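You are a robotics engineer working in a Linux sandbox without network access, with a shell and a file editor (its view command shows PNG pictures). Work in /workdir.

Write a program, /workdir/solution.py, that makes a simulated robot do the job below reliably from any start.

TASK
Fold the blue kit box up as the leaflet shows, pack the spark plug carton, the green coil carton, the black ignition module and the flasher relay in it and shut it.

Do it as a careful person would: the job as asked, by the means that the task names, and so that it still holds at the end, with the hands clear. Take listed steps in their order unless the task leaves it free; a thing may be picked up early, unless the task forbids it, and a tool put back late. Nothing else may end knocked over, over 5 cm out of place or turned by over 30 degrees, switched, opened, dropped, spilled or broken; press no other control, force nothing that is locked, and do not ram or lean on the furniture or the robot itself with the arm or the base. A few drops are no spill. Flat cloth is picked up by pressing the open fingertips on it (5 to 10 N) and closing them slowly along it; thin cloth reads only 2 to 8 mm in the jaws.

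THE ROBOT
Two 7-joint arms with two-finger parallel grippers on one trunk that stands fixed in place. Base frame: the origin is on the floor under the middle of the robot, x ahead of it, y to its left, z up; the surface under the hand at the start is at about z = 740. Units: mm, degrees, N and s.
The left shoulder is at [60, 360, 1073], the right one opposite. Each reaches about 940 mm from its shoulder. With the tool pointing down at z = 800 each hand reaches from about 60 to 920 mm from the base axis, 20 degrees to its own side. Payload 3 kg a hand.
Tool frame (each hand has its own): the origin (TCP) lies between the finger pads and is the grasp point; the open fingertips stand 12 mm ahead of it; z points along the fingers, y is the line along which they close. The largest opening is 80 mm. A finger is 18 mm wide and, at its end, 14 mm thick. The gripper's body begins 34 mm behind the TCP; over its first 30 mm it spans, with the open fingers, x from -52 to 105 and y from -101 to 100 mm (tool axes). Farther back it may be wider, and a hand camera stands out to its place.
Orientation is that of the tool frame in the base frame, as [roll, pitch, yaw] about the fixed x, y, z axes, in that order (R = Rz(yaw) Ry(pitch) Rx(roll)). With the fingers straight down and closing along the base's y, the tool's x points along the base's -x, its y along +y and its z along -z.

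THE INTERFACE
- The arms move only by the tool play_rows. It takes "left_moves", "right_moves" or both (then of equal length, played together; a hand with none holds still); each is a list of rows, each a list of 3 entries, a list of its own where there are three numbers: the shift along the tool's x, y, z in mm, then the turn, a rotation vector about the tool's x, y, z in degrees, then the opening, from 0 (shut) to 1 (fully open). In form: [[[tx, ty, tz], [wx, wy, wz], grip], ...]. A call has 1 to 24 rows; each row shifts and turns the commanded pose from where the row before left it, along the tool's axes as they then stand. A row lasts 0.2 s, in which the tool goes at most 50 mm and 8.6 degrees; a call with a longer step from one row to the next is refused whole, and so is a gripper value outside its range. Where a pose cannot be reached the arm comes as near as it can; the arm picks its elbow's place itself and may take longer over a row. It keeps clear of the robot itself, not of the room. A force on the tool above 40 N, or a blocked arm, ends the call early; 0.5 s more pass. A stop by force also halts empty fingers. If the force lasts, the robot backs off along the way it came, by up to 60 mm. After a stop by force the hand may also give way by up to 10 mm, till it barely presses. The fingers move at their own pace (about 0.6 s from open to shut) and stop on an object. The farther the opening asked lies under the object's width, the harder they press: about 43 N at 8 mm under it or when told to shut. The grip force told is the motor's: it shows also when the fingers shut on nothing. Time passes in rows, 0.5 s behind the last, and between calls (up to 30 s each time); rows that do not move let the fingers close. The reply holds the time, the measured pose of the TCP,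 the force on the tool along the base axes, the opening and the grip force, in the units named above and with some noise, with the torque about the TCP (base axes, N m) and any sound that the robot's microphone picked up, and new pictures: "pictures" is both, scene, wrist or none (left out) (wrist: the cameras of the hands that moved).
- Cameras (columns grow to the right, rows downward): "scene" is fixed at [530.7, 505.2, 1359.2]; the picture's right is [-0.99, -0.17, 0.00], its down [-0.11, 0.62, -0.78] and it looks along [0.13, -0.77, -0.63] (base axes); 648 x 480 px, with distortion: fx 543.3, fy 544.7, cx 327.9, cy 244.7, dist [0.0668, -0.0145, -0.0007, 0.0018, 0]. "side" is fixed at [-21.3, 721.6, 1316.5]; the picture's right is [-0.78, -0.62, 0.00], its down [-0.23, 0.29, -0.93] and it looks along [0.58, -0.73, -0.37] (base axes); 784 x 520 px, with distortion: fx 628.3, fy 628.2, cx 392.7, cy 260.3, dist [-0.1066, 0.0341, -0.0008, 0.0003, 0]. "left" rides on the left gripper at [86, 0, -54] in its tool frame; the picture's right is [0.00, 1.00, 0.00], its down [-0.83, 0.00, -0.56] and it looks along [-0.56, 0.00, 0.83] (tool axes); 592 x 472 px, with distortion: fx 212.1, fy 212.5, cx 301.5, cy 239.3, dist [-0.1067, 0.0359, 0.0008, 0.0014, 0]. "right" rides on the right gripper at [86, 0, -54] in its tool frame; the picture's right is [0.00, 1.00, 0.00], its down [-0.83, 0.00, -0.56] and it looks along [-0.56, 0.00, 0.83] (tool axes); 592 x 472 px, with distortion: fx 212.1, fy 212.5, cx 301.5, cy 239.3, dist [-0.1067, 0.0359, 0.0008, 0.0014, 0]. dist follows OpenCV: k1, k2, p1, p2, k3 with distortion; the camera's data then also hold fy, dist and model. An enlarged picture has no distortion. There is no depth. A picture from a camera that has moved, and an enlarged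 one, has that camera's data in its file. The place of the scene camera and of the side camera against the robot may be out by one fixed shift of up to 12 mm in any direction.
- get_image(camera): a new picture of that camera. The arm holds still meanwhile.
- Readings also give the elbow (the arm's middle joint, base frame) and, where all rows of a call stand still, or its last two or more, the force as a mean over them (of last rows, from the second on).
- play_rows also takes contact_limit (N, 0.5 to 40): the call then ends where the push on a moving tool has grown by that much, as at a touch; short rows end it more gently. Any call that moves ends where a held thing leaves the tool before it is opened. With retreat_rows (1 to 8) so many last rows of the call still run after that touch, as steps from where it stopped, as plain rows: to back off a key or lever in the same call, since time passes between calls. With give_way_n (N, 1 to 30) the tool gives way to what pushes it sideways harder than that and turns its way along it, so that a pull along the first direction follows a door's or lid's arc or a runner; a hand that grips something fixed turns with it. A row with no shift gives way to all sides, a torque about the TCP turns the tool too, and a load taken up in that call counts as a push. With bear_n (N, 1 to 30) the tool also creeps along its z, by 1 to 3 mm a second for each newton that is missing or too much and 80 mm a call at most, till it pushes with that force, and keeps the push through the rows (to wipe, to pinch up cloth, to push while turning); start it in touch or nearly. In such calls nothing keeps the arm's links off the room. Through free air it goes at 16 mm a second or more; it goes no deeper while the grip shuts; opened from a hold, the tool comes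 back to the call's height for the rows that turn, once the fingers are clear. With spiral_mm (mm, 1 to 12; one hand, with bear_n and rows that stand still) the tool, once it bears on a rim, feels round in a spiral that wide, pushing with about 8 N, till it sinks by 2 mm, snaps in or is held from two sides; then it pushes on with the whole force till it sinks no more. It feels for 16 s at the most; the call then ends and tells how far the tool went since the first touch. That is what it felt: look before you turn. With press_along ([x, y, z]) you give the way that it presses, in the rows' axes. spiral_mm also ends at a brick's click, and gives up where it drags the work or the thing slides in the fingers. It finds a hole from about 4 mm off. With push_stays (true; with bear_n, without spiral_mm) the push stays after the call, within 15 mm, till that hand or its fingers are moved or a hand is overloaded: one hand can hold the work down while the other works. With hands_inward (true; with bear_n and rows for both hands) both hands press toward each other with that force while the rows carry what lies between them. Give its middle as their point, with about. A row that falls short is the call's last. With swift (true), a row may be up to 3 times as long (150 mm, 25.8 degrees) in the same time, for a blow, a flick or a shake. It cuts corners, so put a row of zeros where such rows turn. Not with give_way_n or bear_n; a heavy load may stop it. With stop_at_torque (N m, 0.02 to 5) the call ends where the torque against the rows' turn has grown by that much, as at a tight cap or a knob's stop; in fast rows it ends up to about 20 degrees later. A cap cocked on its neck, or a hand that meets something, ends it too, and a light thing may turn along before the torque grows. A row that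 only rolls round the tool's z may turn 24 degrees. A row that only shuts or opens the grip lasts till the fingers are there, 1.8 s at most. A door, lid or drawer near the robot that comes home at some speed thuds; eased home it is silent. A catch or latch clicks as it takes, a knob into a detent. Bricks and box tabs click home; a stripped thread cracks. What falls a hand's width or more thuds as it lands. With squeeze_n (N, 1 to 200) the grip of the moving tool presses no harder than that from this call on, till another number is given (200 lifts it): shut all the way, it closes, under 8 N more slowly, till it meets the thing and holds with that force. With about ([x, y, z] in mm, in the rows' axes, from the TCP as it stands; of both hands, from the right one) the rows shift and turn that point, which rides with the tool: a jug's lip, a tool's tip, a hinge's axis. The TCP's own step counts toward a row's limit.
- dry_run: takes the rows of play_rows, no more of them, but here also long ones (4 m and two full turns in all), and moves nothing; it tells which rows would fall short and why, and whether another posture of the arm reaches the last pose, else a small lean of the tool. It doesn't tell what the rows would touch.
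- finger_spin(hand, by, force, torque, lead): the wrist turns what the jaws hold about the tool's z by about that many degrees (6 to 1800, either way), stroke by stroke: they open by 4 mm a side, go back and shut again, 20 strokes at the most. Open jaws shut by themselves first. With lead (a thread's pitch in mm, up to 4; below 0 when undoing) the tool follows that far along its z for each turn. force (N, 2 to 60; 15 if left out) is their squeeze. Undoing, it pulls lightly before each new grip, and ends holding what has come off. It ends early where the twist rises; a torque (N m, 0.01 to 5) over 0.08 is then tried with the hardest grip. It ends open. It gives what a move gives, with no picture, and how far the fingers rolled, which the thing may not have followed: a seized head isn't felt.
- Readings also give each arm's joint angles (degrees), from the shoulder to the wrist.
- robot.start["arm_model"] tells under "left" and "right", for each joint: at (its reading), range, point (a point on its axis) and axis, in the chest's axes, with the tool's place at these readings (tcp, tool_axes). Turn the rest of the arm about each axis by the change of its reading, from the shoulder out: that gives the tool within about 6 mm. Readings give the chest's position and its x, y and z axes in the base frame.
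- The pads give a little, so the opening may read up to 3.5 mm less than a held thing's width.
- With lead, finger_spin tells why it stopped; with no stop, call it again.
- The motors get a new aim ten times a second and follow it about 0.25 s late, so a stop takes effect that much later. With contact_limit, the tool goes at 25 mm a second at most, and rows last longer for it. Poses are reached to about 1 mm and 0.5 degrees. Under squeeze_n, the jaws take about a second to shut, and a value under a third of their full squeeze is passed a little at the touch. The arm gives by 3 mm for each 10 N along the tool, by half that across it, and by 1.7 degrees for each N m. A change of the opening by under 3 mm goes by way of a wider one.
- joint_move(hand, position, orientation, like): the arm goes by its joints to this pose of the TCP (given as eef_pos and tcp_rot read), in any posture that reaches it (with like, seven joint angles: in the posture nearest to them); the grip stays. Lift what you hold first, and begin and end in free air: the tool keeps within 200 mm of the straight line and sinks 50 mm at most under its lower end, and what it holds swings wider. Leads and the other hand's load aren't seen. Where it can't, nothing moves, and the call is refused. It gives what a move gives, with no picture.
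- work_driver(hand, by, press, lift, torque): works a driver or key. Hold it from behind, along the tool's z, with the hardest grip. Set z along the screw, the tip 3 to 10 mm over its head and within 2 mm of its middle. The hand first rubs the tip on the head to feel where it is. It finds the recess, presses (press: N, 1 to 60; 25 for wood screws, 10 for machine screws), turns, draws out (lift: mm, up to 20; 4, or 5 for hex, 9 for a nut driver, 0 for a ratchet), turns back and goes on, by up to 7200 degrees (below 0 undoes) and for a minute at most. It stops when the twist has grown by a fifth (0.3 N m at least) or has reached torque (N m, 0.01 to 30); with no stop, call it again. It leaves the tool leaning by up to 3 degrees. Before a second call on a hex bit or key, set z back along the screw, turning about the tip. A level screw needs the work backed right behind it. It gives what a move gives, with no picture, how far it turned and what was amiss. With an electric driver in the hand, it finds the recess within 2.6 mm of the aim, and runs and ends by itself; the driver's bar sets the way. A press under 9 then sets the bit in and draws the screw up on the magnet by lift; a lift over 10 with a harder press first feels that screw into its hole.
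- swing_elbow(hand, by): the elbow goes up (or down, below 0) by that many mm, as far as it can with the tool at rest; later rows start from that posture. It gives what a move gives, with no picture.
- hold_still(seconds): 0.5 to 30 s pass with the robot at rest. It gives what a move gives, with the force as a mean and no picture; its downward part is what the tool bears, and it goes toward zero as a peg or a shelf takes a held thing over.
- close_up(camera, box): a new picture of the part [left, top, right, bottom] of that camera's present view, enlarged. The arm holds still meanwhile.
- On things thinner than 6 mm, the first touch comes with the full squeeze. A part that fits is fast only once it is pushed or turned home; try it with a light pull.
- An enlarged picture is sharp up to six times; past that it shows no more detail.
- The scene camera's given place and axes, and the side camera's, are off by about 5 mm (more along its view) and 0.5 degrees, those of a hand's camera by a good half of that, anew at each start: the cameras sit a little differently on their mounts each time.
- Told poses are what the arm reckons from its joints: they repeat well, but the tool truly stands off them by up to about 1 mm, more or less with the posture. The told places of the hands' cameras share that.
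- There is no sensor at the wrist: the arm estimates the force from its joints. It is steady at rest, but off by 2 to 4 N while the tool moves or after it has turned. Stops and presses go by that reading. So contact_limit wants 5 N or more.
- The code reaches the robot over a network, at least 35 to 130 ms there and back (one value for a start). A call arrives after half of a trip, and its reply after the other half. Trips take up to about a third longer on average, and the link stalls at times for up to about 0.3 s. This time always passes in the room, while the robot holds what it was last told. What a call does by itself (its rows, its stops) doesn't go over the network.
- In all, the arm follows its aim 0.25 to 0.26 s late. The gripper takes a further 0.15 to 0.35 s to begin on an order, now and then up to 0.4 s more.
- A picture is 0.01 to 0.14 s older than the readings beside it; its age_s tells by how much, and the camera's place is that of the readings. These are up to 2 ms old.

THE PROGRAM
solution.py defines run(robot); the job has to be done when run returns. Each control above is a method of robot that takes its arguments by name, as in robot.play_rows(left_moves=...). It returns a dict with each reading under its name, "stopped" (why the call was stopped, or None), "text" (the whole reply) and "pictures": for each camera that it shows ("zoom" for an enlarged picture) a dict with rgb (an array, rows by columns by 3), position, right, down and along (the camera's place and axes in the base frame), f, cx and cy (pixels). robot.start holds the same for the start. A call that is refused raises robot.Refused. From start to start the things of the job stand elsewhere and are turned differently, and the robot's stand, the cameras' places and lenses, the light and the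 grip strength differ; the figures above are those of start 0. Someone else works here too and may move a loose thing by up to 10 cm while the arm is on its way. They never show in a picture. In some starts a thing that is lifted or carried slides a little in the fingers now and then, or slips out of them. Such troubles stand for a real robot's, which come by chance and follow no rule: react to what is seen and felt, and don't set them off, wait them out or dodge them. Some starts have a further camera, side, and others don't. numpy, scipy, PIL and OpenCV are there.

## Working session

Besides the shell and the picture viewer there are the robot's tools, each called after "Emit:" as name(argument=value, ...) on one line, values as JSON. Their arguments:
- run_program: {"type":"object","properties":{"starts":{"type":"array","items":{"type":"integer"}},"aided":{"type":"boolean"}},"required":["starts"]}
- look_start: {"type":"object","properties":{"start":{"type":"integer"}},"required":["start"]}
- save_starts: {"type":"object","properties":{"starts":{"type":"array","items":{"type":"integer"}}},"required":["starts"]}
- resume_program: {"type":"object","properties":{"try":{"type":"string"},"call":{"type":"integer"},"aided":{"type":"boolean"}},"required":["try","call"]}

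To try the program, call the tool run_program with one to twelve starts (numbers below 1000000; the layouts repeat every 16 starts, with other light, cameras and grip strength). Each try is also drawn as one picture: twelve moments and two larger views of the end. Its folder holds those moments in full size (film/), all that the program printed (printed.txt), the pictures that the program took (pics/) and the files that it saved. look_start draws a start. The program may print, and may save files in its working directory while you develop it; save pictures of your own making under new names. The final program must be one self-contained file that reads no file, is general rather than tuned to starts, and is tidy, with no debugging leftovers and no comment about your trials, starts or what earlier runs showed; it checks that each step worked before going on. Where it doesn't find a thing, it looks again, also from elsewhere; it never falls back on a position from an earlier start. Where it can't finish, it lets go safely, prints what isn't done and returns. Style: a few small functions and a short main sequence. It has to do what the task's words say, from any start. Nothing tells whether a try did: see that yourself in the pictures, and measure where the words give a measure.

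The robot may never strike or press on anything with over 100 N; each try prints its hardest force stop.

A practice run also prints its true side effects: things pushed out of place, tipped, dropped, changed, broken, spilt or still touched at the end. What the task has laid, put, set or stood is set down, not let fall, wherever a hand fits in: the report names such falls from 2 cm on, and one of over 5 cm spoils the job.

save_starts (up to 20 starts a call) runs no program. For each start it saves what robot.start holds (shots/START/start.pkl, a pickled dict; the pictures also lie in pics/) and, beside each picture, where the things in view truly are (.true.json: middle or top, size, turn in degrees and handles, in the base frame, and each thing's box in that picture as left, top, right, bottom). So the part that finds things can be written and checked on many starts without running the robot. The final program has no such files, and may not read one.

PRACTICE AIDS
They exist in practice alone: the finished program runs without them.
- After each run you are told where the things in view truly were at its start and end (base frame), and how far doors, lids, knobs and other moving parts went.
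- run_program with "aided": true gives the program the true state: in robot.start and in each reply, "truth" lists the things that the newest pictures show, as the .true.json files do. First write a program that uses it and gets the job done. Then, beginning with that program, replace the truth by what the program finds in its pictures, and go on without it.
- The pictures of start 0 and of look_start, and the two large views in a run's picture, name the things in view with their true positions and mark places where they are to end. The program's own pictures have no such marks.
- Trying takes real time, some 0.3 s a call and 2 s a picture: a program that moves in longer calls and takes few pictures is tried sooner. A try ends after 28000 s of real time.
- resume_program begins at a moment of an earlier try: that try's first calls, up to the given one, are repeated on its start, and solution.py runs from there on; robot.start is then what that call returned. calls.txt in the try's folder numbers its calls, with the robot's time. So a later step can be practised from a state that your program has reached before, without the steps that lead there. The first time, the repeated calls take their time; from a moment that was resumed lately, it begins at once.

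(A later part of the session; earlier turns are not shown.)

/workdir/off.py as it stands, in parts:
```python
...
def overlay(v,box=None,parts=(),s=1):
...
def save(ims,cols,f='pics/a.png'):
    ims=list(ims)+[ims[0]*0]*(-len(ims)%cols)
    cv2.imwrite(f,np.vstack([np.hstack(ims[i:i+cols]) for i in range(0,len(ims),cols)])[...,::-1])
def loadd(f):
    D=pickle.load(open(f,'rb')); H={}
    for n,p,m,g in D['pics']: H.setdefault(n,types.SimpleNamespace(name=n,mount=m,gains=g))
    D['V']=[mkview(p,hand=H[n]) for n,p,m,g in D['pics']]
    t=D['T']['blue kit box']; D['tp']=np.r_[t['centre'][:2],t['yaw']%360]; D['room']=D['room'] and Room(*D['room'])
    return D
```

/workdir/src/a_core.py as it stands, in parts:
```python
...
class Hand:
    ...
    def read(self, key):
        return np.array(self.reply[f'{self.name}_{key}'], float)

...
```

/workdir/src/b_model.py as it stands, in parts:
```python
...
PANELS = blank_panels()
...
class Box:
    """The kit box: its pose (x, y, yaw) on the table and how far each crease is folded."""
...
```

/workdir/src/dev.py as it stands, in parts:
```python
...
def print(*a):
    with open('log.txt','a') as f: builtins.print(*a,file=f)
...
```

```bash
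cd /workdir && cat src/e_fold.py src/f_main.py
```

```text
# ---------------------------------------------------------------- folding

FROM_BACK, FROM_FRONT = tool(Y, 22), tool(-Y, 22)  # leaning apart keeps the two forearms clear of each other


def hold(box, hand, point, axes, force):
    """Press the box down with open fingers, so that it stays put while the other hand works."""
    hand.travel(box.at(point, axes, gap=JAW))
    hand.move(box.at(np.add(point, 18 * Z), axes), box.at(np.add(point, 6 * Z), axes, step=8))
    hand.press(force)


def leading_edge(axes, out):
    """The lower edge of the shut fingers' end that faces against the direction out, in tool axes."""
    corners = np.array([(x, y, TIP) for x in (-9, 9) for y in (-14, 14)])
    for direction in (out, Z):
        along = corners @ axes.T @ direction
        corners = corners[along < along.min() + 0.1]
    return corners.mean(0)


def fingertip(box, name, offset, axes):
    """A maker of waypoints for the fingers' leading edge, given as (outward, upward) from a panel's crease."""
    panel = PANELS[name]
    contact = leading_edge(axes, panel.out)
    return lambda outward, upward, step=40: box.at((panel.hinge + outward) * panel.out + upward * Z + offset, axes, contact, 0, step)


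def prise(hand, tip, length, arc):
    """Press the fingertips against the edge of a flat panel and take it up along an arc."""
    hand.travel(tip(length + 7, 62), 75)
    hand.move(tip(length + 7, 20), tip(length + 6, 4, 8), tip(length + 6, -1.5, 2), tip(length - 6, -1.5, 2.5), Way(), squeeze_n=200)
    hand.move(*[tip(*point, 4) for point in arc])
    hand.move(tip(length + 4, arc[-1][1], 12))


def fold_up(cell, name, offset, lifting, pushing, end, seconds):
    """Fold a panel that lies on the table, and hold it bent past its goal, since the card springs back."""
    box, hand, panel = cell.box, cell.right, PANELS[name]
    length = max(np.dot(panel.outline, panel.out[:2])) - panel.hinge
    tip = fingertip(box, name, offset, pushing)
    if box.angles[name] < 14:
        prise(hand, fingertip(box, name, offset, lifting), length, [polar(length - 6, angle) for angle in range(0, 53, 4)])
    else:
        hand.travel(tip(length + 6, 62), 75)
    under = [tip(u + 0.5, max(5, v - 8), 6) for u, v in (polar(length - 2, angle) for angle in range(14, 90, 6))]
    over = [tip(*polar(length - 11, angle) + polar(CARD / 2, angle - 90) + (0, CARD / 2)) for angle in np.linspace(92, end, 10)]
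    hand.move(tip(length + 6, 6, 12), *under, *over)
    if seconds:
        cell.robot.hold_still(seconds=seconds)
    hand.move(*over[::-2], tip(30, length - 7), tip(30, 62))


def pinch_ear(cell, name):
    """Pinch a front ear and swing it far into the tray; pushed, it would tip its side over and jam."""
    box, hand, sign = cell.box, cell.left, SIDES[name.split()[0]]

    def pinch(angle, gap=0):
        spin = turn(Z, -sign * angle)
        return box.at((86.5 * sign, -72, 36) - 45 * spin @ Y, spin @ tool(-Y), gap=gap, step=20)
    start = box.angles[name]
    hand.travel(pinch(start, 40), 85)
    hand.move(pinch(start, 40))
    hand.grip(0, squeeze=20)
    hand.move(*map(pinch, np.linspace(start, 154, 22)))
    cell.robot.hold_still(seconds=8)
    hand.move(*map(pinch, np.linspace(154, 88, 10)))
    hand.grip(24)


def push_ear(cell, name):
    """Push a back ear round the end of its side, far into the tray."""
    hand, panel, outside = cell.right, PANELS[name], SIDES[name.split()[0]] * X

    def tip(angle, above=0, step=10):
        (cos, sin), crease = polar(1, angle), 86 * outside + panel.hinge * panel.out + (36 + above) * Z
        along, normal = cos * panel.out - sin * outside, cos * outside + sin * panel.out
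        return cell.box.at(crease + 44 * along + normal * (CARD / 2 + np.abs(normal) @ (14, 9, 0)), FROM_BACK, gap=0, step=step)
    hand.travel(tip(-32), 85)
    hand.move(tip(-32, step=20), *[tip(angle) for angle in np.linspace(-20, 154, 17)])
    cell.robot.hold_still(seconds=12)
    hand.move(tip(130), tip(105), tip(80), tip(80, 35, 20))


def fold_until(cell, hand, name, least, lookout, fold, *details):
    """Fold a panel until the hand's camera, from the lookout, finds it standing at the least angle."""
    box = cell.box
    watched = [name] + [child for child, panel in PANELS.items() if panel.parent == name]
    for tries_left in (2, 1, 0):
        look(box, hand, box.at(*lookout), *watched)
        if box.angles[name] >= least:
            return
        if tries_left:
            fold(cell, name, *details)
            box.angles[name] = least + 8
    raise Trouble(f'the {name} does not stand')


def fold_side(cell, name):
    """The tray is alike at both ends, so this also works on a blank that lies the wrong way round."""
    facing = -np.sign(cell.box.axes()[0, 0])
    axes = tool(facing * Y, 22)
    if cell.box.angles[name] < 80:
        hold(cell.box, cell.left, -108 * facing * Y, tool(facing * X), 28)
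        fold_until(cell, cell.right, name, 80, ((0, 120 * facing, 130), axes), fold_up, 54 * facing * Y, axes, axes, 159, 15)


def fold_sides(cell):
    first, second = sorted(SIDES, key=lambda end: cell.box.point(SIDES[end] * X)[0])
    fold_side(cell, f'{first} side')
    survey(cell)
    square_up(cell)
    fold_side(cell, f'{second} side')


def fold_front_ears(cell):
    hold(cell.box, cell.right, (0, 170, 0), FROM_BACK, 25)
    for end in SIDES:
        fold_until(cell, cell.left, f'{end} front ear', 75, ((0, -60, 110), FROM_FRONT), pinch_ear)


def roll_point(wall, roll, reach):
    """(outward, upward) of a point on the inner wall, with the front wall and the roll beyond it at these angles."""
    return polar(52, wall) + polar(reach, wall + roll)


def fold_front(cell):
    """Raise the front wall, roll the inner wall over the ears and press its tabs into the slots."""
    box, hand = cell.box, cell.left
    creases = 'front wall', 'wall top', 'inner wall'
    hold(box, cell.right, (52, 113, 0), tool(X), 25)
    look(box, hand, box.at((0, -130, 130), FROM_FRONT), *creases)
    if sum(box.angles[name] for name in creases) < 20:
        arc = [roll_point(*angles, 50.5) for angles in ((1, 6), (3, 14), (7, 20), (12, 22), (20, 22), (28, 20), (36, 18), (44, 16))]
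        prise(hand, fingertip(box, 'front wall', -12 * X, tool(-Y, -4)), 108.5, arc)

    def finger(outward, upward, step=6, gap=30):
        return box.at((-12, -74.5 - outward, upward), tool(X), (0, -gap / 2 - 14, TIP), gap, step)
    hand.travel(finger(118, 70), 85)
    hand.move(finger(115, 12, 40),
              *[finger(*roll_point(wall, roll, 54) - (0, 12)) for wall, roll in ((15, 0), (17, 14), (22, 28), (30, 30), (40, 30), (50, 30), (60, 30))],
              *[finger(*roll_point(wall, roll, 40) + (0, (roll - 30) / 15)) for wall, roll in ((70, 30), (80, 30), (90, 30), (90, 50), (90, 70), (90, 90))],
              finger(-41, 40, 1.5), finger(-41, 26, 4))
    for gap in (24, 18, 13, 8, 4):
        with suppress(Slip):
            hand.move(finger(-12.5 - gap, 26, 4, gap), *[Way()] * 4, squeeze_n=40)
    hand.grip(0, 40)
    hand.grip(16)
    hand.move(finger(-25, 12, 4, 16))
    hand.grip(0, 40)
    hand.grip(24)
    hand.rise(85)
    hand.move(box.at((-12, -63, 62), tool(X), gap=0), *[Way()] * 4, box.at((-12, -63, 57), tool(X), step=3))
    hand.press(10)
    box.angles.update(dict.fromkeys(creases, 90))
    look(box, hand, box.at((0, -60, 110), FROM_FRONT), *creases)
    if hand.clicks < 2 or box.angles['front wall'] < 80:
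        raise Trouble('the tabs have not clicked into their slots')


def hold_front_wall(cell):
    hold(cell.box, cell.left, (0, -65, 55), tool(-Y, 30), 12)


def fold_back_ears(cell):
    hold_front_wall(cell)
    for end in SIDES:
        fold_until(cell, cell.right, f'{end} back ear', 80, ((0, 80, 110), FROM_BACK), push_ear)


def fold_wings_and_flap(cell):
    """The flap is only creased lightly: its spring against the front wall is what keeps the lid shut."""
    lookout = (0, 260, 110), FROM_BACK
    hold(cell.box, cell.left, (0, 147, 0), FROM_FRONT, 25)
    for end in SIDES:
        fold_until(cell, cell.right, f'{end} wing', 85, lookout, fold_up, 241 * Y, FROM_BACK, FROM_BACK, 156, 12)
    fold_until(cell, cell.right, 'flap', 34, lookout, fold_up, 0, tool(Y), tool(Y, 8), 92, 0)


def lid_point(wall, lid, reach):
    """A point on the lid's middle line, with the back wall and the lid at these angles."""
    return np.r_[0, (74.5, CARD / 2) + polar(52.5, wall) + polar(reach, wall + lid)]


def fold_back_wall(cell):
    """Swing the lid up by its flap, which bends the back wall's crease and leaves the lid's own straight."""
    box, hand = cell.box, cell.right

    def pinch(wall, flap, gap=0, reach=35):
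        point = lid_point(wall, 0, 142) + np.r_[0, polar(reach, wall + flap)]
        return box.at(point, turn(X, wall + flap - 90) @ tool(X), 0 * Z, gap, 10)
    hold_front_wall(cell)
    start = box.angles['back wall']
    hand.travel(pinch(start, 68, 52, 105))
    hand.move(pinch(start, 68, 52))
    hand.grip(0, squeeze=20)
    hand.move(*[pinch(wall, 68 - wall / 2) for wall in np.linspace(start, 90, 10)])
    cell.robot.hold_still(seconds=10)
    hand.move(*[pinch(wall, 45) for wall in (75, 65, 55, 45)])
    hand.grip(48)
    hand.move(pinch(45, 45, 48, 75))
    box.angles['back wall'] = 35
    look(box, hand, box.at((30, 220, 245), tool(X)), 'back wall', 'lid', 'flap')
    if box.angles['back wall'] < 25:
        raise Trouble('the back wall is not creased')


# ---------------------------------------------------------------- packing and shutting

def pack(cell):
    box, hand = cell.box, cell.left
    for _ in range(14):
        if not cell.loose():
            break
        relocate(cell, cell.loose()[0], packing=True)
    hand.travel(box.at((0, -10, 170), tool(-Y, -10)))
    unseen = set(cell.parts) - find_parts(cell, [View(hand)], cell.parts)
    for part in unseen:
        part.pose = None
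    if cell.loose():
        raise Trouble(f'the {cell.loose()[0].name} is not in the box')


def shut_lid(cell):
    """The right hand pushes the lid over from behind, and the left tucks the flap in behind the front wall."""
    box, left, right = cell.box, cell.left, cell.right

    def push(wall, lid, reach, step=8, off=0):
        axes, normal = tool(Y, np.interp(wall + lid, (70, 125), (45, 20))), np.r_[0, polar(1, wall + lid - 90)]
        return box.at(lid_point(wall, lid, reach) + normal * (CARD / 2 + off + 9 * abs(normal @ axes[:, 0])), axes, gap=0, step=step)

    def tuck(y, z, step=4):
        return box.at((0, y, z), tool(-Y, 42), (-9, 0, TIP), JAW, step)
    hold_front_wall(cell)
    right.travel(push(20, 0, 240), 200)
    right.move(push(20, 0, 240, 40), push(22, 0, 175, 40), push(24, 0, 130, 20), squeeze_n=200)
    right.move(*[push(*stage, 12) for stage in ((33, 0, 130), (45, 0, 129), (60, 0, 124), (72, 3, 118), (84, 6, 112), (90, 15, 106), (90, 30, 100))])
    left.rise(82)
    left.move(tuck(-145, 80, 40))
    right.move(push(90, 45, 95), push(90, 60, 92))
    left.move(tuck(-105, 115, 40), tuck(-85, 110), tuck(-70, 97), tuck(-59, 86))
    for lid, z in ((63, 81), (66, 75), (69, 70), (72, 67), (75, 67)):
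        play({left: [tuck(-59, z, 9)], right: [push(90, lid, 92)]})
    left.move(tuck(-70, 70), tuck(-150, 75, 40))
    right.move(*[push(90, lid, 92, 3) for lid in (80, 85, 90)])
    cell.robot.hold_still(seconds=15)
    right.move(push(90, 90, 92, off=110))
    box.angles.update(dict.fromkeys(('back wall', 'lid', 'flap'), 88))
    withdraw(cell)
    cell.robot.hold_still(seconds=8)
    look(box, right, box.at((110, 0, 110), tool(X)), 'back wall', 'lid')
    if box.angles['back wall'] + box.angles['lid'] < 172:
        raise Trouble('the lid has sprung open')


# ---------------------------------------------------------------- the job

STEPS = {'sliding the blank into reach': slide_blank, 'calibrating the cameras': calibrate, 'folding the sides': fold_sides,
         'folding the front ears': fold_front_ears, 'locking the front wall': fold_front, 'folding the back ears': fold_back_ears,
         'folding the wings and the flap': fold_wings_and_flap, 'raising the back wall': fold_back_wall,
         'packing the parts': pack, 'shutting the lid': shut_lid}


def let_go(cell):
    """Set down what a hand holds, and lift both hands clear."""
    for hand in cell.hands:
        with suppress(Trouble, cell.robot.Refused):
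            if hand.laden and hand.read('width') > 10:
                hand.move(Way(np.r_[hand.place[:2], TABLE + TIP + 3], step=4), contact_limit=6)
            if hand.gap < 10:
                hand.grip(min(JAW, hand.read('width') + 8))
            hand.laden = False
            hand.move(Way(hand.place + 60 * Z, step=10))


def attempt(cell, step):
    """Look the table over and do a step; after trouble, let go and begin it again."""
    for tries_left in (3, 2, 1, 0):
        try:
            survey(cell)
            if cell.box.angles['far side'] > 70 and cell.box.angles['back wall'] < 15:
                square_up(cell)
            return step(cell)
        except (Trouble, cell.robot.Refused):
            let_go(cell)
            if not tries_left:
                raise


def run(robot):
    cell = Cell(robot)
    for done, step in enumerate(STEPS.values()):
        try:
            attempt(cell, step)
        except (Trouble, robot.Refused) as trouble:
            print(f'Stopped: {trouble}. Not done: {", ".join(list(STEPS)[done:])}.')
            break
    with suppress(Trouble, robot.Refused):
        withdraw(cell)
```

```bash
cd /workdir && cat src/dev.py mk lg off.py ed.py
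```

```text
# ======== dev harness
import pickle, builtins, os, time, traceback
np.set_printoptions(precision=1,suppress=True,linewidth=250)
def print(*a):
    with open('log.txt','a') as f: builtins.print(*a,file=f)
SHORT={n:''.join(w[0] for w in n.split()).upper() if ' ' in n else n for n in PANELS}; SHORT.update({'far wing':'FWG','near wing':'NWG'})
class Spy:
    def __init__(s,r): s.r=r; s.start={'arm_model':AM,**r.start}; s.Refused=r.Refused; s.T={}; s.fresh={}; s.n=0; s.t=r.start['t']; s.pics=[]; s.verbose=False; s.note(r.start)
    def note(s,r):
        tr=r.get('truth') or []
        if isinstance(tr,dict): tr=tr.get('things',tr)
        for t in tr:
            n=t['name'].replace('blue kit box ','').replace('right ','near ').replace('left ','far ').replace('lid ','').replace('black ','').replace('green ',''); s.T[n]=s.fresh[n]=t
    def __getattr__(s,k):
        def call(**kw):
            s.n+=1
            try: r=getattr(s.r,k)(**kw)
            except s.Refused as e: print('    REFUSED #%d'%s.n,k,str(e)[:200]); raise
            if k=='get_image': s.note(r); s.pics.append((s.n,kw['camera'],r['pictures'][kw['camera']]))
            elif k!='dry_run':
                s.t=r['t']; s.fresh={}
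                ex=[l[:150] for l in r['text'].split('\n') if not l.startswith(('t:','left_','right_','chest','left joints','right joints','stops so'))]
                hs=[h for h in ('left','right') if h+'_moves' in kw]
                F=max([np.linalg.norm(r[h+'_ft_force']) for h in hs]+[0])
                if r['stopped'] and 'contact_limit' not in kw or [e for e in ex if 'push stays' not in e and 'bear' not in e and 'as was asked' not in e] or (F>13 and 'bear_n' not in kw) or s.verbose: print('    #%d t=%.0f'%(s.n,s.t),r['stopped'] and r['stopped'][:50],ex[:3],*['%s %s F%s w%.1f'%(h[0],np.array(r[h+'_eef_pos']),np.array(r[h+'_ft_force']),r[h+'_width']) for h in hs])
                g=gap_between(r['left_joint angles'],r['right_joint angles']); door=r['right_elbow'][1]+412
                with open('arms.txt','a') as f: builtins.print(s.n,'%.0f %s'%g,'door %.0f'%door,k[0],*[np.int32(r[h+k]) for h in ('left_','right_') for k in ('eef_pos','elbow','joint angles')],file=f)
                if g[0]<15 or door<15: print('    CLOSE #%d %.0f %s door %.0f'%(s.n,*g,door))
            return r
        return call
def spy(name,after):
    f=globals()[name]
    def g(*a,**k):
        try: r=f(*a,**k)
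        except Trouble: after(None,*a,**k); raise
        after(r,*a,**k); return r
    globals()[name]=g
def dump(kind,views,**k):
    pickle.dump(dict(kind=kind,pics=[(v.hand.name,v.picture,v.hand.mount,v.hand.gains) for v in views],T=dict(SPY.T),fresh=set(SPY.fresh),room=CELL.room and tuple(CELL.room),**k),open('d%04d_%s.pkl'%(SPY.n,kind),'wb'))
_track=track
def track(box,views,*creases):
    dump('box',views,pose=box.pose,angles=dict(box.angles),creases=creases)
    try: _track(box,views,*creases)
    finally:
        t=SPY.fresh.get('blue kit box'); e=t and np.r_[box.pose[:2]-t['centre'][:2],wrap(box.pose[2]-t['yaw'])]
        print('  #%d t=%.0f box'%(SPY.n,SPY.t),''.join(v.hand.name[0] for v in views),box.pose,'err',e,' '.join('%s=%.0f%s'%(SHORT[n],a,'/%.0f'%SPY.fresh[n]['now'] if n in SPY.fresh else '') for n,a in box.angles.items() if abs(a)>3 or n in SPY.fresh and abs(SPY.fresh[n]['now'])>3))
_fp=find_parts
def find_parts(c,views,wanted):
    dump('parts',views,parts=[(p.pose,p.shape) for p in c.parts],wanted=[p.name for p in wanted])
    F=_fp(c,views,wanted); o=['NOT:'+p.name.split()[0] for p in wanted if p not in F and len(views)>1]
    for p in F:
        t=SPY.fresh.get(p.name); o.append('%s%s%s%s'%(p.name.split()[0],np.int32(p.pose),'*'*p.shapes.index(p.shape),'e'+str(np.int32(np.round(np.r_[p.pose[:2]-t['centre'][:2],wrap(p.pose[2]-t['yaw'],p.shape[3])]))) if t else ''))
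    print('  #%d parts'%SPY.n,' '.join(' '.join(o).split()).replace('[ ','[')); return F
spy('fit_mount',lambda r,h,b,v:(dump('mount',v,pose=b.pose),print('  mount',h.name,np.round(h.mount,2).tolist(),b.pose,SPY.T.get('blue kit box',{}).get('centre'),SPY.T.get('blue kit box',{}).get('yaw'))))
spy('pick',lambda r,c,h,p,square:print('  #%d pick'%SPY.n,p.name,h.name,h.place,'roll %.0f lean %.0f'%(h.roll(h.axes),-np.degrees(np.arcsin(h.axes[2,0]))),'w',h.read('width')))
spy('put',lambda r,c,h,p,w:print('  #%d put'%SPY.n,p.name,w and w.place))
spy('find_room',lambda r,v:print('  room',r and np.array(r)))
def state(c): return dict(box=(c.box.pose,c.box.angles),parts=[(p.pose,p.shape) for p in c.parts],room=c.room and tuple(c.room),hands=[(h.mount,h.gains,h.clicks) for h in c.hands])
def load(c,f):
    S=pickle.load(open(f,'rb')); c.box=Box(*S['box']); c.room=Room(*S['room'])
    for p,q in zip(c.parts,S['parts']): p.pose,p.shape=q
    for h,q in zip(c.hands,S['hands']): h.mount,h.gains,h.clicks=q
_ud=Hand.undrift
def ud(h):
    e=h.place-h.read('eef_pos'); _ud(h)
    if abs(e).max()>2: print('    drift #%d'%SPY.n,h.name[0],e)
Hand.undrift=ud
_lg=let_go
def let_go(c):
    import sys
    print('  TROUBLE #%d'%SPY.n,str(sys.exc_info()[1])[:150],[(f.name,f.lineno) for f in traceback.extract_tb(sys.exc_info()[2])][1:5]); _lg(c)
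def run(robot):
    global SPY,CELL
    SPY=Spy(robot); SPY.Refused=robot.Refused; CELL=c=Cell(SPY); t0=time.time()
    try:
        if RESUME: load(c,RESUME)
        for i,step in list(enumerate(STEPS.values()))[FIRST:LAST]:
            print('STEP',i,step.__name__,'#%d t=%.0f real %.0f'%(SPY.n,SPY.t,time.time()-t0)); pickle.dump(state(c),open('state%d.pkl'%i,'wb'))
            SPY.verbose=i in VERBOSE
            def once(c):
                try: step(c)
                except Trouble as e: raise RuntimeError(e)
            attempt(c,step if TRIES>1 else once)
        print('END #%d t=%.0f real %.0f'%(SPY.n,SPY.t,time.time()-t0)); pickle.dump(state(c),open('state%d.pkl'%(i+1),'wb'))
        withdraw(c)
    except Exception as e: print('#%d'%SPY.n,''.join(traceback.format_exception(e.__context__ or e))[-500:]); SPY.get_image(camera='scene')
#!/bin/bash
# mk FIRST LAST [resume_state] [tries] [verbose]
cd /workdir; cat src/[a-f]_*.py src/arms.py src/dev.py > solution.py
echo "FIRST,LAST,RESUME,TRIES,VERBOSE=${1:-0},${2:-99},'${3:+/workdir/runs/$3/state$1.pkl}',${4:-1},[$5]" >> solution.py; python3 -c "import solution"
#!/bin/bash
n=$(ls /workdir/runs|tail -1|cut -c1-3); for d in /workdir/runs/${n}_*; do echo $d; cut -c1-${1:-250} $d/log.txt | grep -vE "${2:-zzzz}"; done
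import sys,glob,pickle,time,types
src=''.join(open(f).read() for f in sorted(glob.glob('/workdir/src/[a-e]_*.py')))
exec(compile(src,'all','exec'))
np.set_printoptions(precision=2,suppress=True,linewidth=200)
def mkview(pic,name='left',mount=None,hand=None):
    h=hand or types.SimpleNamespace(name=name,mount=np.zeros(6) if mount is None else mount)
    h.robot=types.SimpleNamespace(get_image=lambda camera:{'pictures':{camera:pic}})
    return View(h)
def tdict(*trs):
    T={}
    for tr in trs:
        if isinstance(tr,dict): tr=tr.get('things',tr)
        for t in tr: T[t['name'].replace('blue kit box ','').replace('right ','near ').replace('left ','far ').replace('lid ','').replace('black ','').replace('green ','')]=t
    return T
def overlay(v,box=None,parts=(),s=1):
    im=cv2.resize(v.picture['rgb'],None,fx=s,fy=s,interpolation=cv2.INTER_CUBIC)
    if box is not None:
        P=box.rims(v.eye)
        for q,d in zip(v.project(P),v.edge_distance(P)):
            if abs(q).max()<2000: cv2.circle(im,tuple(np.int32(((q+.5)*s-.5)*16)),14,(0,255,0) if abs(d)<1 else (255,0,0) if d<0 else (255,255,0),-1,cv2.LINE_AA,4)
    for p in parts:
        if p.pose is not None: cv2.polylines(im,[cv2.convexHull(np.int32(np.clip((v.project(p.corners(p.pose))+.5)*s-.5,-3000,3000)*16))],True,(255,0,255),1,cv2.LINE_AA,4)
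    return im
def save(ims,cols,f='pics/a.png'):
    ims=list(ims)+[ims[0]*0]*(-len(ims)%cols)
    cv2.imwrite(f,np.vstack([np.hstack(ims[i:i+cols]) for i in range(0,len(ims),cols)])[...,::-1])
def loadd(f):
    D=pickle.load(open(f,'rb')); H={}
    for n,p,m,g in D['pics']: H.setdefault(n,types.SimpleNamespace(name=n,mount=m,gains=g))
    D['V']=[mkview(p,hand=H[n]) for n,p,m,g in D['pics']]
    t=D['T']['blue kit box']; D['tp']=np.r_[t['centre'][:2],t['yaw']%360]; D['room']=D['room'] and Room(*D['room'])
    return D
def sub(f,a,b):
    f=F(f); s=open(f).read(); assert s.count(a)==1,(f,a,s.count(a)); open(f,'w').write(s.replace(a,b))
def between(f,a,z,b):
    f=F(f); s=open(f).read(); i=s.index(a); j=s.index(z,i) if z else len(s); open(f,'w').write(s[:i]+b+s[j:])
def F(f):
    import glob
    return glob.glob('/workdir/src/%s_*.py'%f)[0] if len(f)==1 else '/workdir/src/'+f
```

```bash
cd /workdir && ./lg 220; ls runs/067_start9 | head -50; cat fake.py | head -60
```

```text
/workdir/runs/067_start9
STEP 2 fold_sides #0 t=115 real 0
  #4 t=122 box lr [ 597.5 -227.8  353.9] err [-0.5  2.2 -0.1] 
  #4 parts flasher[546 192 11]e[3 2 7] spark[723 -552 90]e[-2 -1 0] ignition[674 182 52]e[1 0 0] coil[568 -545 -6]e[-2 0 -1]
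  #13 t=136 box r [ 598.2 -229.6  353.6] err [-0.8  1.4 -0.4] 
    #19 t=153 None [] r [ 531.1 -273.1  774.9] F[-1.7  8.7 15.3] w0.0
  #24 t=174 box r [ 600.6 -230.3  354.2] err [-1.4  1.7 -0.8] FS=92/90 FBE=0/-17
    drift #25 l [ 0.1 -2.3 17.3]
    drift #26 l [-0.9 -0.4 18.5]
  #29 t=179 box lr [ 599.  -229.1  354.3] err [-1.   1.9 -0.7] FS=92/90 FFE=0/-17
  #29 parts flasher[546 191 0]e[3 1 -4] spark[725 -551 90]e[-1 0 0] ignition[674 182 42]e[1 0 -9] coil[568 -545 -7]e[-2 1 -2]
  #45 t=212 box lr [ 589.8 -106.8  179.6] err [-0.2  1.2 -0.4] FS=91 FFE=0/-17 FBE=0/-17
  #45 parts flasher[546 191 15]e[4 1 -4] spark[724 -551 90]e[-2 0 0] ignition[674 182 39]e[2 1 -12] coil[568 -546 -6]e[-1 0 -1]
  #55 t=227 box r [ 589.3 -109.2  179.2] err [-0.7 -0.2 -0.8] FS=91/90 FFE=0/-17 FBE=0/-17
    #61 t=243 None [] r [ 526.9 -158.8  774.7] F[-5.5  9.2 12.9] w0.0
  #66 t=263 box r [ 593.3 -109.3  179.7] err [ 0.3  0.7 -0.3] NS=120/90 NFE=36/-16 NBE=0/-16 FS=92/90 FFE=0/-17 FBE=0/-17
STEP 3 fold_front_ears #66 t=263 real 136
    drift #67 l [-0.8 -0.9 15.8]
    drift #68 l [-2.3 -0.2 14.9]
    drift #69 l [-2.3 -0.2 14.9]
  #71 t=268 box lr [ 592.8 -108.2  180.2] err [0.8 1.8 0.2] NS=121 NFE=36/-16 NBE=0/-16 FS=91 FFE=0/-17
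  #71 parts flasher[546 192 -7]e[3 2 4] spark[723 -551 88]e[-2 0 -2] ignition[674 184 45]e[1 2 -7] coil[568 -546 -7]e[-1 0 -2]
  #82 t=285 box l [ 593.7 -106.2  180.1] err [0.7 3.8 0.1] NS=121 NFE=2/-16 NBE=0/-16 FS=91 FBE=0/-17
  #94 t=315 box l [ 593.6 -104.9  180.6] err [ 0.6  4.1 -0.4] NS=126 NFE=0/88 NBE=0/-16 FS=91 FBE=0/-17
  #107 t=344 box l [ 594.1 -104.6  180.5] err [ 1.1  4.4 -0.5] NS=131 NFE=115/96 NBE=0/-16 FS=92 FBE=0/-17
  #110 t=347 box l [ 594.2 -104.6  180.6] err [ 1.2  4.4 -0.4] NS=134 NFE=115/96 NBE=0/-16 FS=92 FBE=0/-17
  #124 t=378 box l [ 597.6 -104.9  180.2] err [2.6 3.1 0.2] NS=133 NFE=115/96 NBE=0/-16 FS=91 FFE=91/88 FBE=0/-17
STEP 4 fold_front #124 t=378 real 296
    drift #126 r [-0.5  0.   8.5]
    drift #128 r [0.1 0.6 7.2]
    drift #129 r [0.1 0.4 7.6]
  #131 t=388 box lr [ 594.3 -106.9  180.1] err [0.3 1.1 0.1] NS=127 NFE=115 NBE=0/-16 FS=90 FFE=88 FBE=0/-17
  #131 parts flasher[546 190 -3]e[3 1 7] spark[724 -551 90]e[-1 0 0] ignition[677 183 37]e[4 1 -14] coil[568 -546 -7]e[-1 0 -2]
  #142 t=404 box l [ 595.4 -106.8  179.7] err [ 0.4  1.2 -0.3] NS=130/76 NFE=115/95 NBE=0/-16 FS=90 FFE=87/88
    #145 t=411 None [] l [609.1  81.9 752.5] F[-2.9 12.1  4.6] w0.0
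    CLOSE #155 13 hand/hand door 216
    CLOSE #156 12 hand/hand door 216
    CLOSE #157 14 hand/hand door 216
    CLOSE #163 11 hand/hand door 216
    CLOSE #164 12 hand/hand door 216
    CLOSE #165 12 hand/hand door 216
    #168 t=458 None ['heard: click, click'] l [607.5 -45.2 805.3] F[-2.2  4.8 10.7] w0.0
    #169 t=460 None ['left hand out of reach, approached as far as the arm can: row 6 (row 6: the arm would meet the other arm; short by 3.0 mm and 7.0 degrees)'] l [604.6 -43.  835.3] F[-1.4  0.7 -0.5] w0.0
#169 ^^^^^^^^^^^^^^^^^^^^^^^^^^^^^^^^^^^^^^^^
  File "solution.py", line 547, in look
    hand.travel(way, 90)
    ~~~~~~~~~~~^^^^^^^^^
  File "solution.py", line 119, in travel
    self.move(*self.route(way, height), roaming=True)
    ~~~~~~~~~^^^^^^^^^^^^^^^^^^^^^^^^^^^^^^^^^^^^^^^^
  File "solution.py", line 147, in move
    return play({self: ways}, **options)
  File "solution.py", line 180, in play
    raise (Slip if 'left the tool' in fault else Trouble)(fault)
<run_path>.Trouble: out of reach

arms.txt
calls.txt
d0004_box.pkl
d0004_parts.pkl
d0013_box.pkl
d0024_box.pkl
d0029_box.pkl
d0029_parts.pkl
d0045_box.pkl
d0045_parts.pkl
d0055_box.pkl
d0066_box.pkl
d0071_box.pkl
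d0071_parts.pkl
d0082_box.pkl
d0094_box.pkl
d0107_box.pkl
d0110_box.pkl
d0124_box.pkl
d0131_box.pkl
d0131_parts.pkl
d0142_box.pkl
film
film.png
log.txt
pics
printed.txt
solution.py
state2.pkl
state3.pkl
state4.pkl
# smoke test of all motion code with a fake robot and fake sight
import glob,pickle,types
exec(compile(''.join(open(f).read() for f in sorted(glob.glob('/workdir/src/[a-f]_*.py'))),'all','exec'))
class R:
    class Refused(Exception): pass
    def __init__(s): s.start=pickle.load(open('/workdir/shots/9/start.pkl','rb')); s.r=dict(s.start); s.n=0
    def play_rows(s,**k):
        s.r=dict(s.r,stopped=None,text='click click'); s.n+=1
        for h in ('left','right'):
            p=np.array(s.r[h+'_eef_pos']); A=Rotation.from_euler('xyz',s.r[h+'_tcp_rot'],degrees=True).as_matrix()
            for t,w,g in k.get(h+'_moves',[]):
                assert np.linalg.norm(t)<=50 and np.linalg.norm(w)<=8.6 and 0<=g<=1,(t,w,g)
                p=p+A@t; A=A@turn(w,1); near=[q.shape[1] for q in CELL.parts if q.pose is not None and np.linalg.norm(q.pose[:2]-p[:2])<5]; s.r[h+'_width']=max([g*80]+near+[s.r[h+'_width']]*getattr(CELL,h).laden)
            s.r[h+'_eef_pos']=p; s.r[h+'_tcp_rot']=Rotation.from_matrix(A).as_euler('xyz',degrees=True)
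        return s.r
    def __getattr__(s,k): return lambda **kw: dict(s.r,text='')
View=lambda h:None
find_room=lambda v:Room(499,-636,267,863,-514,-44)
def track(b,v,*c):
    if not hasattr(b,'seen'): b.seen=1; b.pose=np.array([667,-218,-6.])
def find_parts(c,v,w):
    for p,q in zip(c.parts,((727,-511,68),(673,182,52),(547,131,0),(570,-546,-5))):
        if p.pose is None: p.pose=np.array(q,float)
    return set(w)
fit_mount=lambda *a:None; astray=lambda *a:False
_C=Cell
def Cell(r):
    global CELL; CELL=_C(r); return CELL
r=R(); run(r); print(r.n,CELL.box.pose,[np.round(p.pose) for p in CELL.parts])
```

```bash
cd /workdir && cat old/steps.py
```

```text
L,Rr='left','right'; N=[(None,)]
def cs(a): return np.cos(np.radians(a)),np.sin(np.radians(a))
def at(b,point,R,off=(0,0,12.5),g=None,step=40):
    R=b.B@R; return (b.P(*point)-R@np.array(off,float),R,g,step)
def rep(b,h,tag): print('%-8s'%tag,h[0],'d',b.B.T@(b.pos(h)-b.p[h]),'F',b.B.T@b.F(h),'w',b.last[h+'_width'],b.last[h+'_finger_force'],'t',b.last['t'])
def up(b,h,z=130,g=None):
    p=b.p[h].copy(); p[2]=740+z; b.mv(h,(p,None,g))
def hold(b,h,x,y,R,n=25,g=1,top=80):
    b.mv(h,at(b,(x,y,top),R,g=g),at(b,(x,y,20),R),at(b,(x,y,5),R,step=8))
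    b.mv(h,*N*3,bear_n=n,push_stays=True,press_along=(b.R[h].T@-Z).tolist())
def place(b,goal=(590,-110)):
    for k in range(4):
        b.frame(); d=np.r_[goal,740]-b.c; yaw=b.T['blue kit box']['yaw']; da=(180-yaw+180)%360-180
        if np.linalg.norm(d)<8 and abs(da)<3: break
        hold(b,Rr,0,60,tool(X),7,top=40)
        b.c=b.c+1.45*d; b.B=rv(Z,yaw+1.45*da)
        p=at(b,(0,60,0),tool(X)); p[0][2]=b.p[Rr][2]
        b.mv(Rr,p[:2],step=8,turn=3,bear_n=7); up(b,Rr,40); b.look('placed')
def lift(b,h,hinge,out,length,cam,end,wait,table=True,rend=40,away=0*Y):
    hinge=np.array(hinge,float); ax=np.cross(out,Z); R0=tool(cam)
    off=np.abs(R0.T@out)@[9,14,0]*(R0.T@-out)+[0,0,12.5]
    def P(u,z,lean=0,step=40): return at(b,hinge+u*out+z*Z+away*(z>60),rv(ax,lean)@R0,off,0,step)
    b.mv(h,P(length+6,65),P(length+6,20,8*table))
    if table:
        for over,top in ((0,5),(1.2,5),(2.4,6),(3.6,8),(3.6,21)):
            r=length-over
            b.mv(h,P(r+6,2,8,8),P(r+5,-2,8,2),P(r,-2,8,2.5),*[P(r*cs(a)[0],r*cs(a)[1],8,3) for a in (0,top/3,top*2/3,top)],P(r+6,r*cs(top)[1],8,6)); b.look('stroke',('right',))
        b.mv(h,P(length+6,0,0,8))
        drop=0; a0=8
    else:
        b.mv(h,P(length+6,-7,0,10)); a0=0
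    r=length-4
    way=[P(r*cs(a0)[0],length*cs(a0)[1]-6.5,0,4)]
    for a in range(a0+4,90,4):
        r=length-4*np.clip((60-a)/40,0,1); way.append(P(r*cs(a)[0]+.75*cs(a)[1],r*cs(a)[1]-6.5))
    for a in np.linspace(92,end,10):
        r=np.interp(a,[90,end],[length-7,rend]); way.append(P(r*cs(a)[0]+.75*cs(a)[1],.75+r*cs(a)[1]-.75*cs(a)[0]))
    b.mv(h,*way[:12]); rep(b,h,'mid'); b.mv(h,*way[12:]); rep(b,h,'over'); b.look('over')
    b.last=b.r.hold_still(seconds=wait)
    b.mv(h,*way[:-11:-2],P(20,length-7),P(20,65)); b.look('free'); b.frame()
def sides(b):
    b.mv(Rr,at(b,(100,120,70),tool(X),g=0))
    hold(b,L,0,-108,tool(X),28); b.look(); b.frame()
    lift(b,Rr,(86,50,0),X,52.5,X,148,15,False,away=80*Y)
    lift(b,Rr,(-86,50,0),-X,52.5,X,148,15,away=80*Y)
def ear(b,h,sx,sy,cam,end=154,wait=8):
    hinge=np.array([86*sx,72*sy,0]); r=45 if sy<0 else 43
    def P(a,z,g,step=40):
        Q=rv(Z,a*sx*sy); return at(b,hinge+Q@[0,r*sy,z],Q@tool(cam),g=g,step=step)
    b.mv(h,P(0,110,.5),P(0,36,.5,20)); b.grip(h,0,squeeze_n=20); rep(b,h,'pinch')
    b.mv(h,*[P(a,36,0) for a in np.linspace(0,end,21)[1:]]); rep(b,h,'bent'); print(b.last[h+'_joint angles']); b.look('bent')
    b.last=b.r.hold_still(seconds=wait)
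    b.mv(h,*[P(a,36,0) for a in np.linspace(end,88,10)[1:]],P(88,36,.3),P(88,110,.3)); b.look('free'); b.frame()
def front(b):
    h=L; hinge=np.array((-12,-74.5,0)); out=-Y; ax=np.cross(out,Z); R0=tool(-Y); off=[-9,0,12.5]
    def P(u,z,lean=0,step=40): return at(b,hinge+u*out+z*Z,rv(ax,lean)@R0,off,0,step)
    def K(t,f,r=56): return 52*np.array(cs(t))+r*np.array(cs(t+f))
    b.mv(h,P(115,90),P(115,20),P(114,4,4,8),P(113,-1.5,4,2),P(104.5,-1.5,4,2.5),*N,squeeze_n=200); rep(b,h,'edge')
    b.mv(h,*[P(*K(t,f,52.5),4,4) for t,f in ((1,6),(3,14),(7,20),(12,22),(20,22),(28,20),(36,18),(44,16))]); rep(b,h,'first'); b.look('first')
    b.mv(h,P(120,75)); b.look('set')
    w=30
    def P(u,z,step=40,w=w): return at(b,hinge+u*out+z*Z,tool(X),(0,-w/2-14,12.5),w/80,step)
    b.mv(h,P(115,70),P(115,12))
    b.mv(h,*[P(*(K(t,f,54)-[0,12]),6) for t,f in ((15,0),(17,14),(22,28),(30,30),(40,30),(50,30),(60,30))]); rep(b,h,'second'); b.look('second')
    b.mv(h,*[P(*(K(t,f,r)+[0,dz]),6) for t,f,r,dz in ((70,30,42,0),(80,30,40,0),(90,30,40,0),(90,50,40,2),(90,70,40,3),(90,90,40,4))]); rep(b,h,'90'); b.look('90')
    for z in (45,35,26):
        b.mv(h,P(-41,z,4)); rep(b,h,str(z)); b.look()
    for w in (24,18,13,8,4):
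        b.mv(h,P(1.5-w-14,26,4,w),*N*4,squeeze_n=40); rep(b,h,'w%d'%w); b.look()
    b.grip(h,0); rep(b,h,'shut'); b.look()
    b.grip(h,.3); up(b,h,100); b.look('free')
def corner(R0,out):
    C=np.array([[i*9,j*14,12.5] for i in (-1,1) for j in (-1,1)])@R0.T
    C=C[C@out<(C@out).min()+.1]
    return R0.T@C[C[:,2]<C[:,2].min()+.1].mean(0)
def fold(b,h,hinge,out,length,R0,R1,end,wait,away=0*Y,top=62,over=4):
    hinge=np.array(hinge,float)
    def P(u,z,lean=0,step=40): return at(b,hinge+u*out+z*Z+away*(z>60),R0,corner(R0,out),0,step)
    r=length-over
    b.mv(h,P(length+7,top),P(length+7,20),P(length+6,4,0,8),P(length+6,-1.5,0,2),P(r,-1.5,0,2.5),*N,squeeze_n=200); rep(b,h,'edge')
    b.mv(h,*[P(r*cs(a)[0],r*cs(a)[1],0,4) for a in range(0,53,4)]); rep(b,h,'first'); b.look('first',(h,))
    w=P(length+4,r*.74,0,12); R0=R1; b.mv(h,w,P(length+6,6,0,12)); b.look('set',(h,)); b.frame()
    way=[P((length-2)*cs(a)[0]+.75*cs(a)[1],max(5,(length-2)*cs(a)[1]-8),0,6) for a in range(14,90,6)]
    for a in np.linspace(92,end,10):
        r=length-11; way.append(P(r*cs(a)[0]+.75*cs(a)[1],.75+r*cs(a)[1]-.75*cs(a)[0]))
    b.mv(h,*way[:6]); rep(b,h,'mid'); b.mv(h,*way[6:]); rep(b,h,'over'); b.look('over',(h,))
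    b.wait(wait)
    b.mv(h,*way[:-11:-2],P(20,length-7),P(20,top)); b.look('free'); b.frame()
def back_ear(b,sx,end=154,wait=12):
    h=Rr; R=rv(X,-15)@tool(Y); hinge=np.array([86*sx,72,36.]); r=44
    def P(a,dz=0,step=10):
        d=np.array([-sx*cs(a)[1],cs(a)[0],0]); n=np.array([sx*cs(a)[0],cs(a)[1],0])
        corner=np.array([14*sx*(1 if a<90 else -1),9*np.clip(a/10,-1,1),0])
        return at(b,hinge+dz*Z+r*d+n*(.75+np.abs(n)@[14,9,0]),R,g=0,step=step)
    b.mv(h,P(-25,35,40),P(-25,0,20),*[P(a) for a in np.linspace(-10,end,16)]); rep(b,h,'ear'); b.look('bent',(h,))
    b.wait(wait); b.mv(h,P(130),P(105),P(80),P(80,35,20)); b.look('free',(h,))
def carry(b,h,p,R,q,Q,w,top=835,sq=30):
    g=min(1,(w+24)/80); hi=lambda v:np.r_[v[:2],top]
    b.mv(h,(hi(b.p[h]),),(hi(p),R,g),(p+[0,0,25],),(p,None,None,10)); b.grip(h,0,squeeze_n=sq); b.st('grip')
    b.mv(h,(hi(p),None,None,20)); b.wait(1); b.st('lifted')
    b.mv(h,(hi(q),Q),(q+[0,0,20],None,None,20),(q,None,None,6)); b.st('down'); b.grip(h,(w+7)/80); b.mv(h,(hi(q),None,None,20)); b.look('put')
def K(t,f,r): return 52.5*np.array(cs(t))+r*np.array(cs(t+f))
def pack8(b):
    def it(n,z): t=b.T[n]; return np.r_[t['centre'][:2],740.+z],t['yaw']
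    D=tool(-X); b.mv(L,([600,150,850],D))
    p,a=it('spark plug carton',22); R=rv(Z,a+180)@rv(Y,-15)@D
    carry(b,Rr,p,R,np.array([760,-480,762.]),R,24,830)
    p,a=it('spark plug carton',22)
    carry(b,Rr,p,rv(Z,(a+90)%180-90)@D,b.P(0,42,23.5),b.B@tool(X),24)
    b.mv(Rr,([620,-450,850],))
    p,a=it('black ignition module',22)
    carry(b,L,p,rv(Z,a)@D,b.P(5,-16,23.5),b.B@tool(-Y),38)
    p,a=it('flasher relay',22)
    carry(b,L,p,rv(Z,-90)@D,b.P(53,-14,23.5),b.B@tool(X),32)
    b.mv(L,([600,150,850],))
    p,a=it('green coil carton',34)
    carry(b,Rr,p,rv(Z,a)@D,b.P(-47,-16,35.5),b.B@tool(X),45,850)
def back_wall(b):
    h=Rr; R=rv(X,30)@tool(-Y); hinge=np.array((0,74.5,0.75))
    def Q(a,fl,g,dz=0,step=10): return at(b,hinge+rv(X,a)@([0,194.5,0]+rv(X,fl-90)@[0,0,35+dz]),rv(X,a+fl-90)@tool(X),(0,0,0),g,step)
    b.mv(h,Q(0,68,.6,70,40))
    b.mv(L,at(b,(0,-78,90),R,g=1),at(b,(0,-65,60),R,step=8)); b.mv(L,*N*4,bear_n=12,push_stays=True,press_along=(b.R[L].T@-Z).tolist()); rep(b,L,'hold')
    b.look(); b.frame()
    b.mv(h,Q(0,68,.6)); b.grip(h,0,squeeze_n=20); rep(b,h,'pinch')
    b.mv(h,*[Q(a,68-a*.5,0) for a in range(10,91,10)]); rep(b,h,'swing'); b.look('swing')
    b.wait(10); b.mv(h,*[Q(a,45,0) for a in (75,65,55,45)]); b.grip(h,.6); b.mv(h,Q(45,45,.6,40)); b.look('set')
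def lid_pose(b,t,f,r,step=8,gap=0):
    R=rv(X,np.interp(t+f,[70,125],[-45,-20]))@tool(Y); n=np.array([0,cs(t+f)[1],-cs(t+f)[0]])
    return at(b,[0,74.5,.75]+np.r_[0,K(t,f,r)]+n*(.75+gap+9*abs(n@R[:,0])),R,g=0,step=step)
def flap_pose(b,f,fl,r=33,step=8,t=90):
    a=t+f+fl; n=np.array([0,cs(a)[1],-cs(a)[0]])
    return at(b,[0,74.5,.75]+np.r_[0,K(t,f,142)+r*np.array(cs(a))]+.75*n,rv(X,40)@tool(-Y),[-9,0,12.5],1,step)
def lid(b):
    h=Rr
    b.mv(h,lid_pose(b,30,0,215,40),lid_pose(b,24,0,175,40),lid_pose(b,24,0,130,20),squeeze_n=200); b.look('in')
    for seg in (((33,0,130),(45,0,129)),((60,0,124),(72,3,118)),((84,6,112),),((90,15,106),),((90,30,100),)):
        b.mv(h,*[lid_pose(b,*q,12) for q in seg]); b.look('C')
    up(b,L,82); b.mv(L,at(b,(0,-150,75),rv(X,40)@tool(-Y))); b.look('L off')
    for t,f,r in ((90,45,95),(90,60,92)): b.mv(h,lid_pose(b,t,f,r)); b.look('C')
def tuck(b):
    h=Rr; b.frame(); R=rv(X,36)@tool(-Y)
    def T(y,z,step=4): return at(b,(0,y,z),R,[-9,0,12.5],1,step)
    b.mv(L,T(-105,115,40),T(-85,110),T(-70,97),T(-59,86)); b.look('tuck'); rep(b,L,'tuck')
    for f,z in ((63,81),(66,75),(69,70),(72,67),(75,67)):
        b.go(left=[T(-59,z,9)],right=[lid_pose(b,90,f,92)]); rep(b,h,'D'); b.look('D')
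    b.mv(L,T(-70,70),T(-150,75,40)); b.look('L off')
    for f in (80,85,89,91.5):
        b.mv(h,lid_pose(b,90,f,92,3)); rep(b,h,'D'); b.look('D')
    b.wait(15); b.look('held'); b.mv(h,lid_pose(b,90,90,92,gap=110)); b.look('free')
    for k in range(2): b.wait(10); b.look('later')
```

```bash
cd /workdir && cat > t5.py <<'E'
exec(open('off.py').read())
ims=[]
for n in (24,66,82,94):
    D=loadd('runs/067_start9/d%04d_box.pkl'%n)
    A={k:(D['T'][k]['now'] if k in D['T'] else 0) for k in PANELS}
    print(n,{k:round(a) for k,a in A.items() if abs(a)>2})
    b=Box(D['tp'],A)
    ims.append(overlay(D['V'][0],b,s=1.5))
save(ims,2)
E
python3 t5.py
```

```text
24 {'far side': 90, 'far back ear': -17}
66 {'near side': 90, 'near front ear': -16, 'near back ear': -16, 'far side': 90, 'far front ear': -17, 'far back ear': -17}
82 {'near side': 90, 'near front ear': -16, 'near back ear': -16, 'far side': 90, 'far front ear': -17, 'far back ear': -17}
94 {'near side': 90, 'near front ear': 88, 'near back ear': -16, 'far side': 90, 'far front ear': -17, 'far back ear': -17}
```

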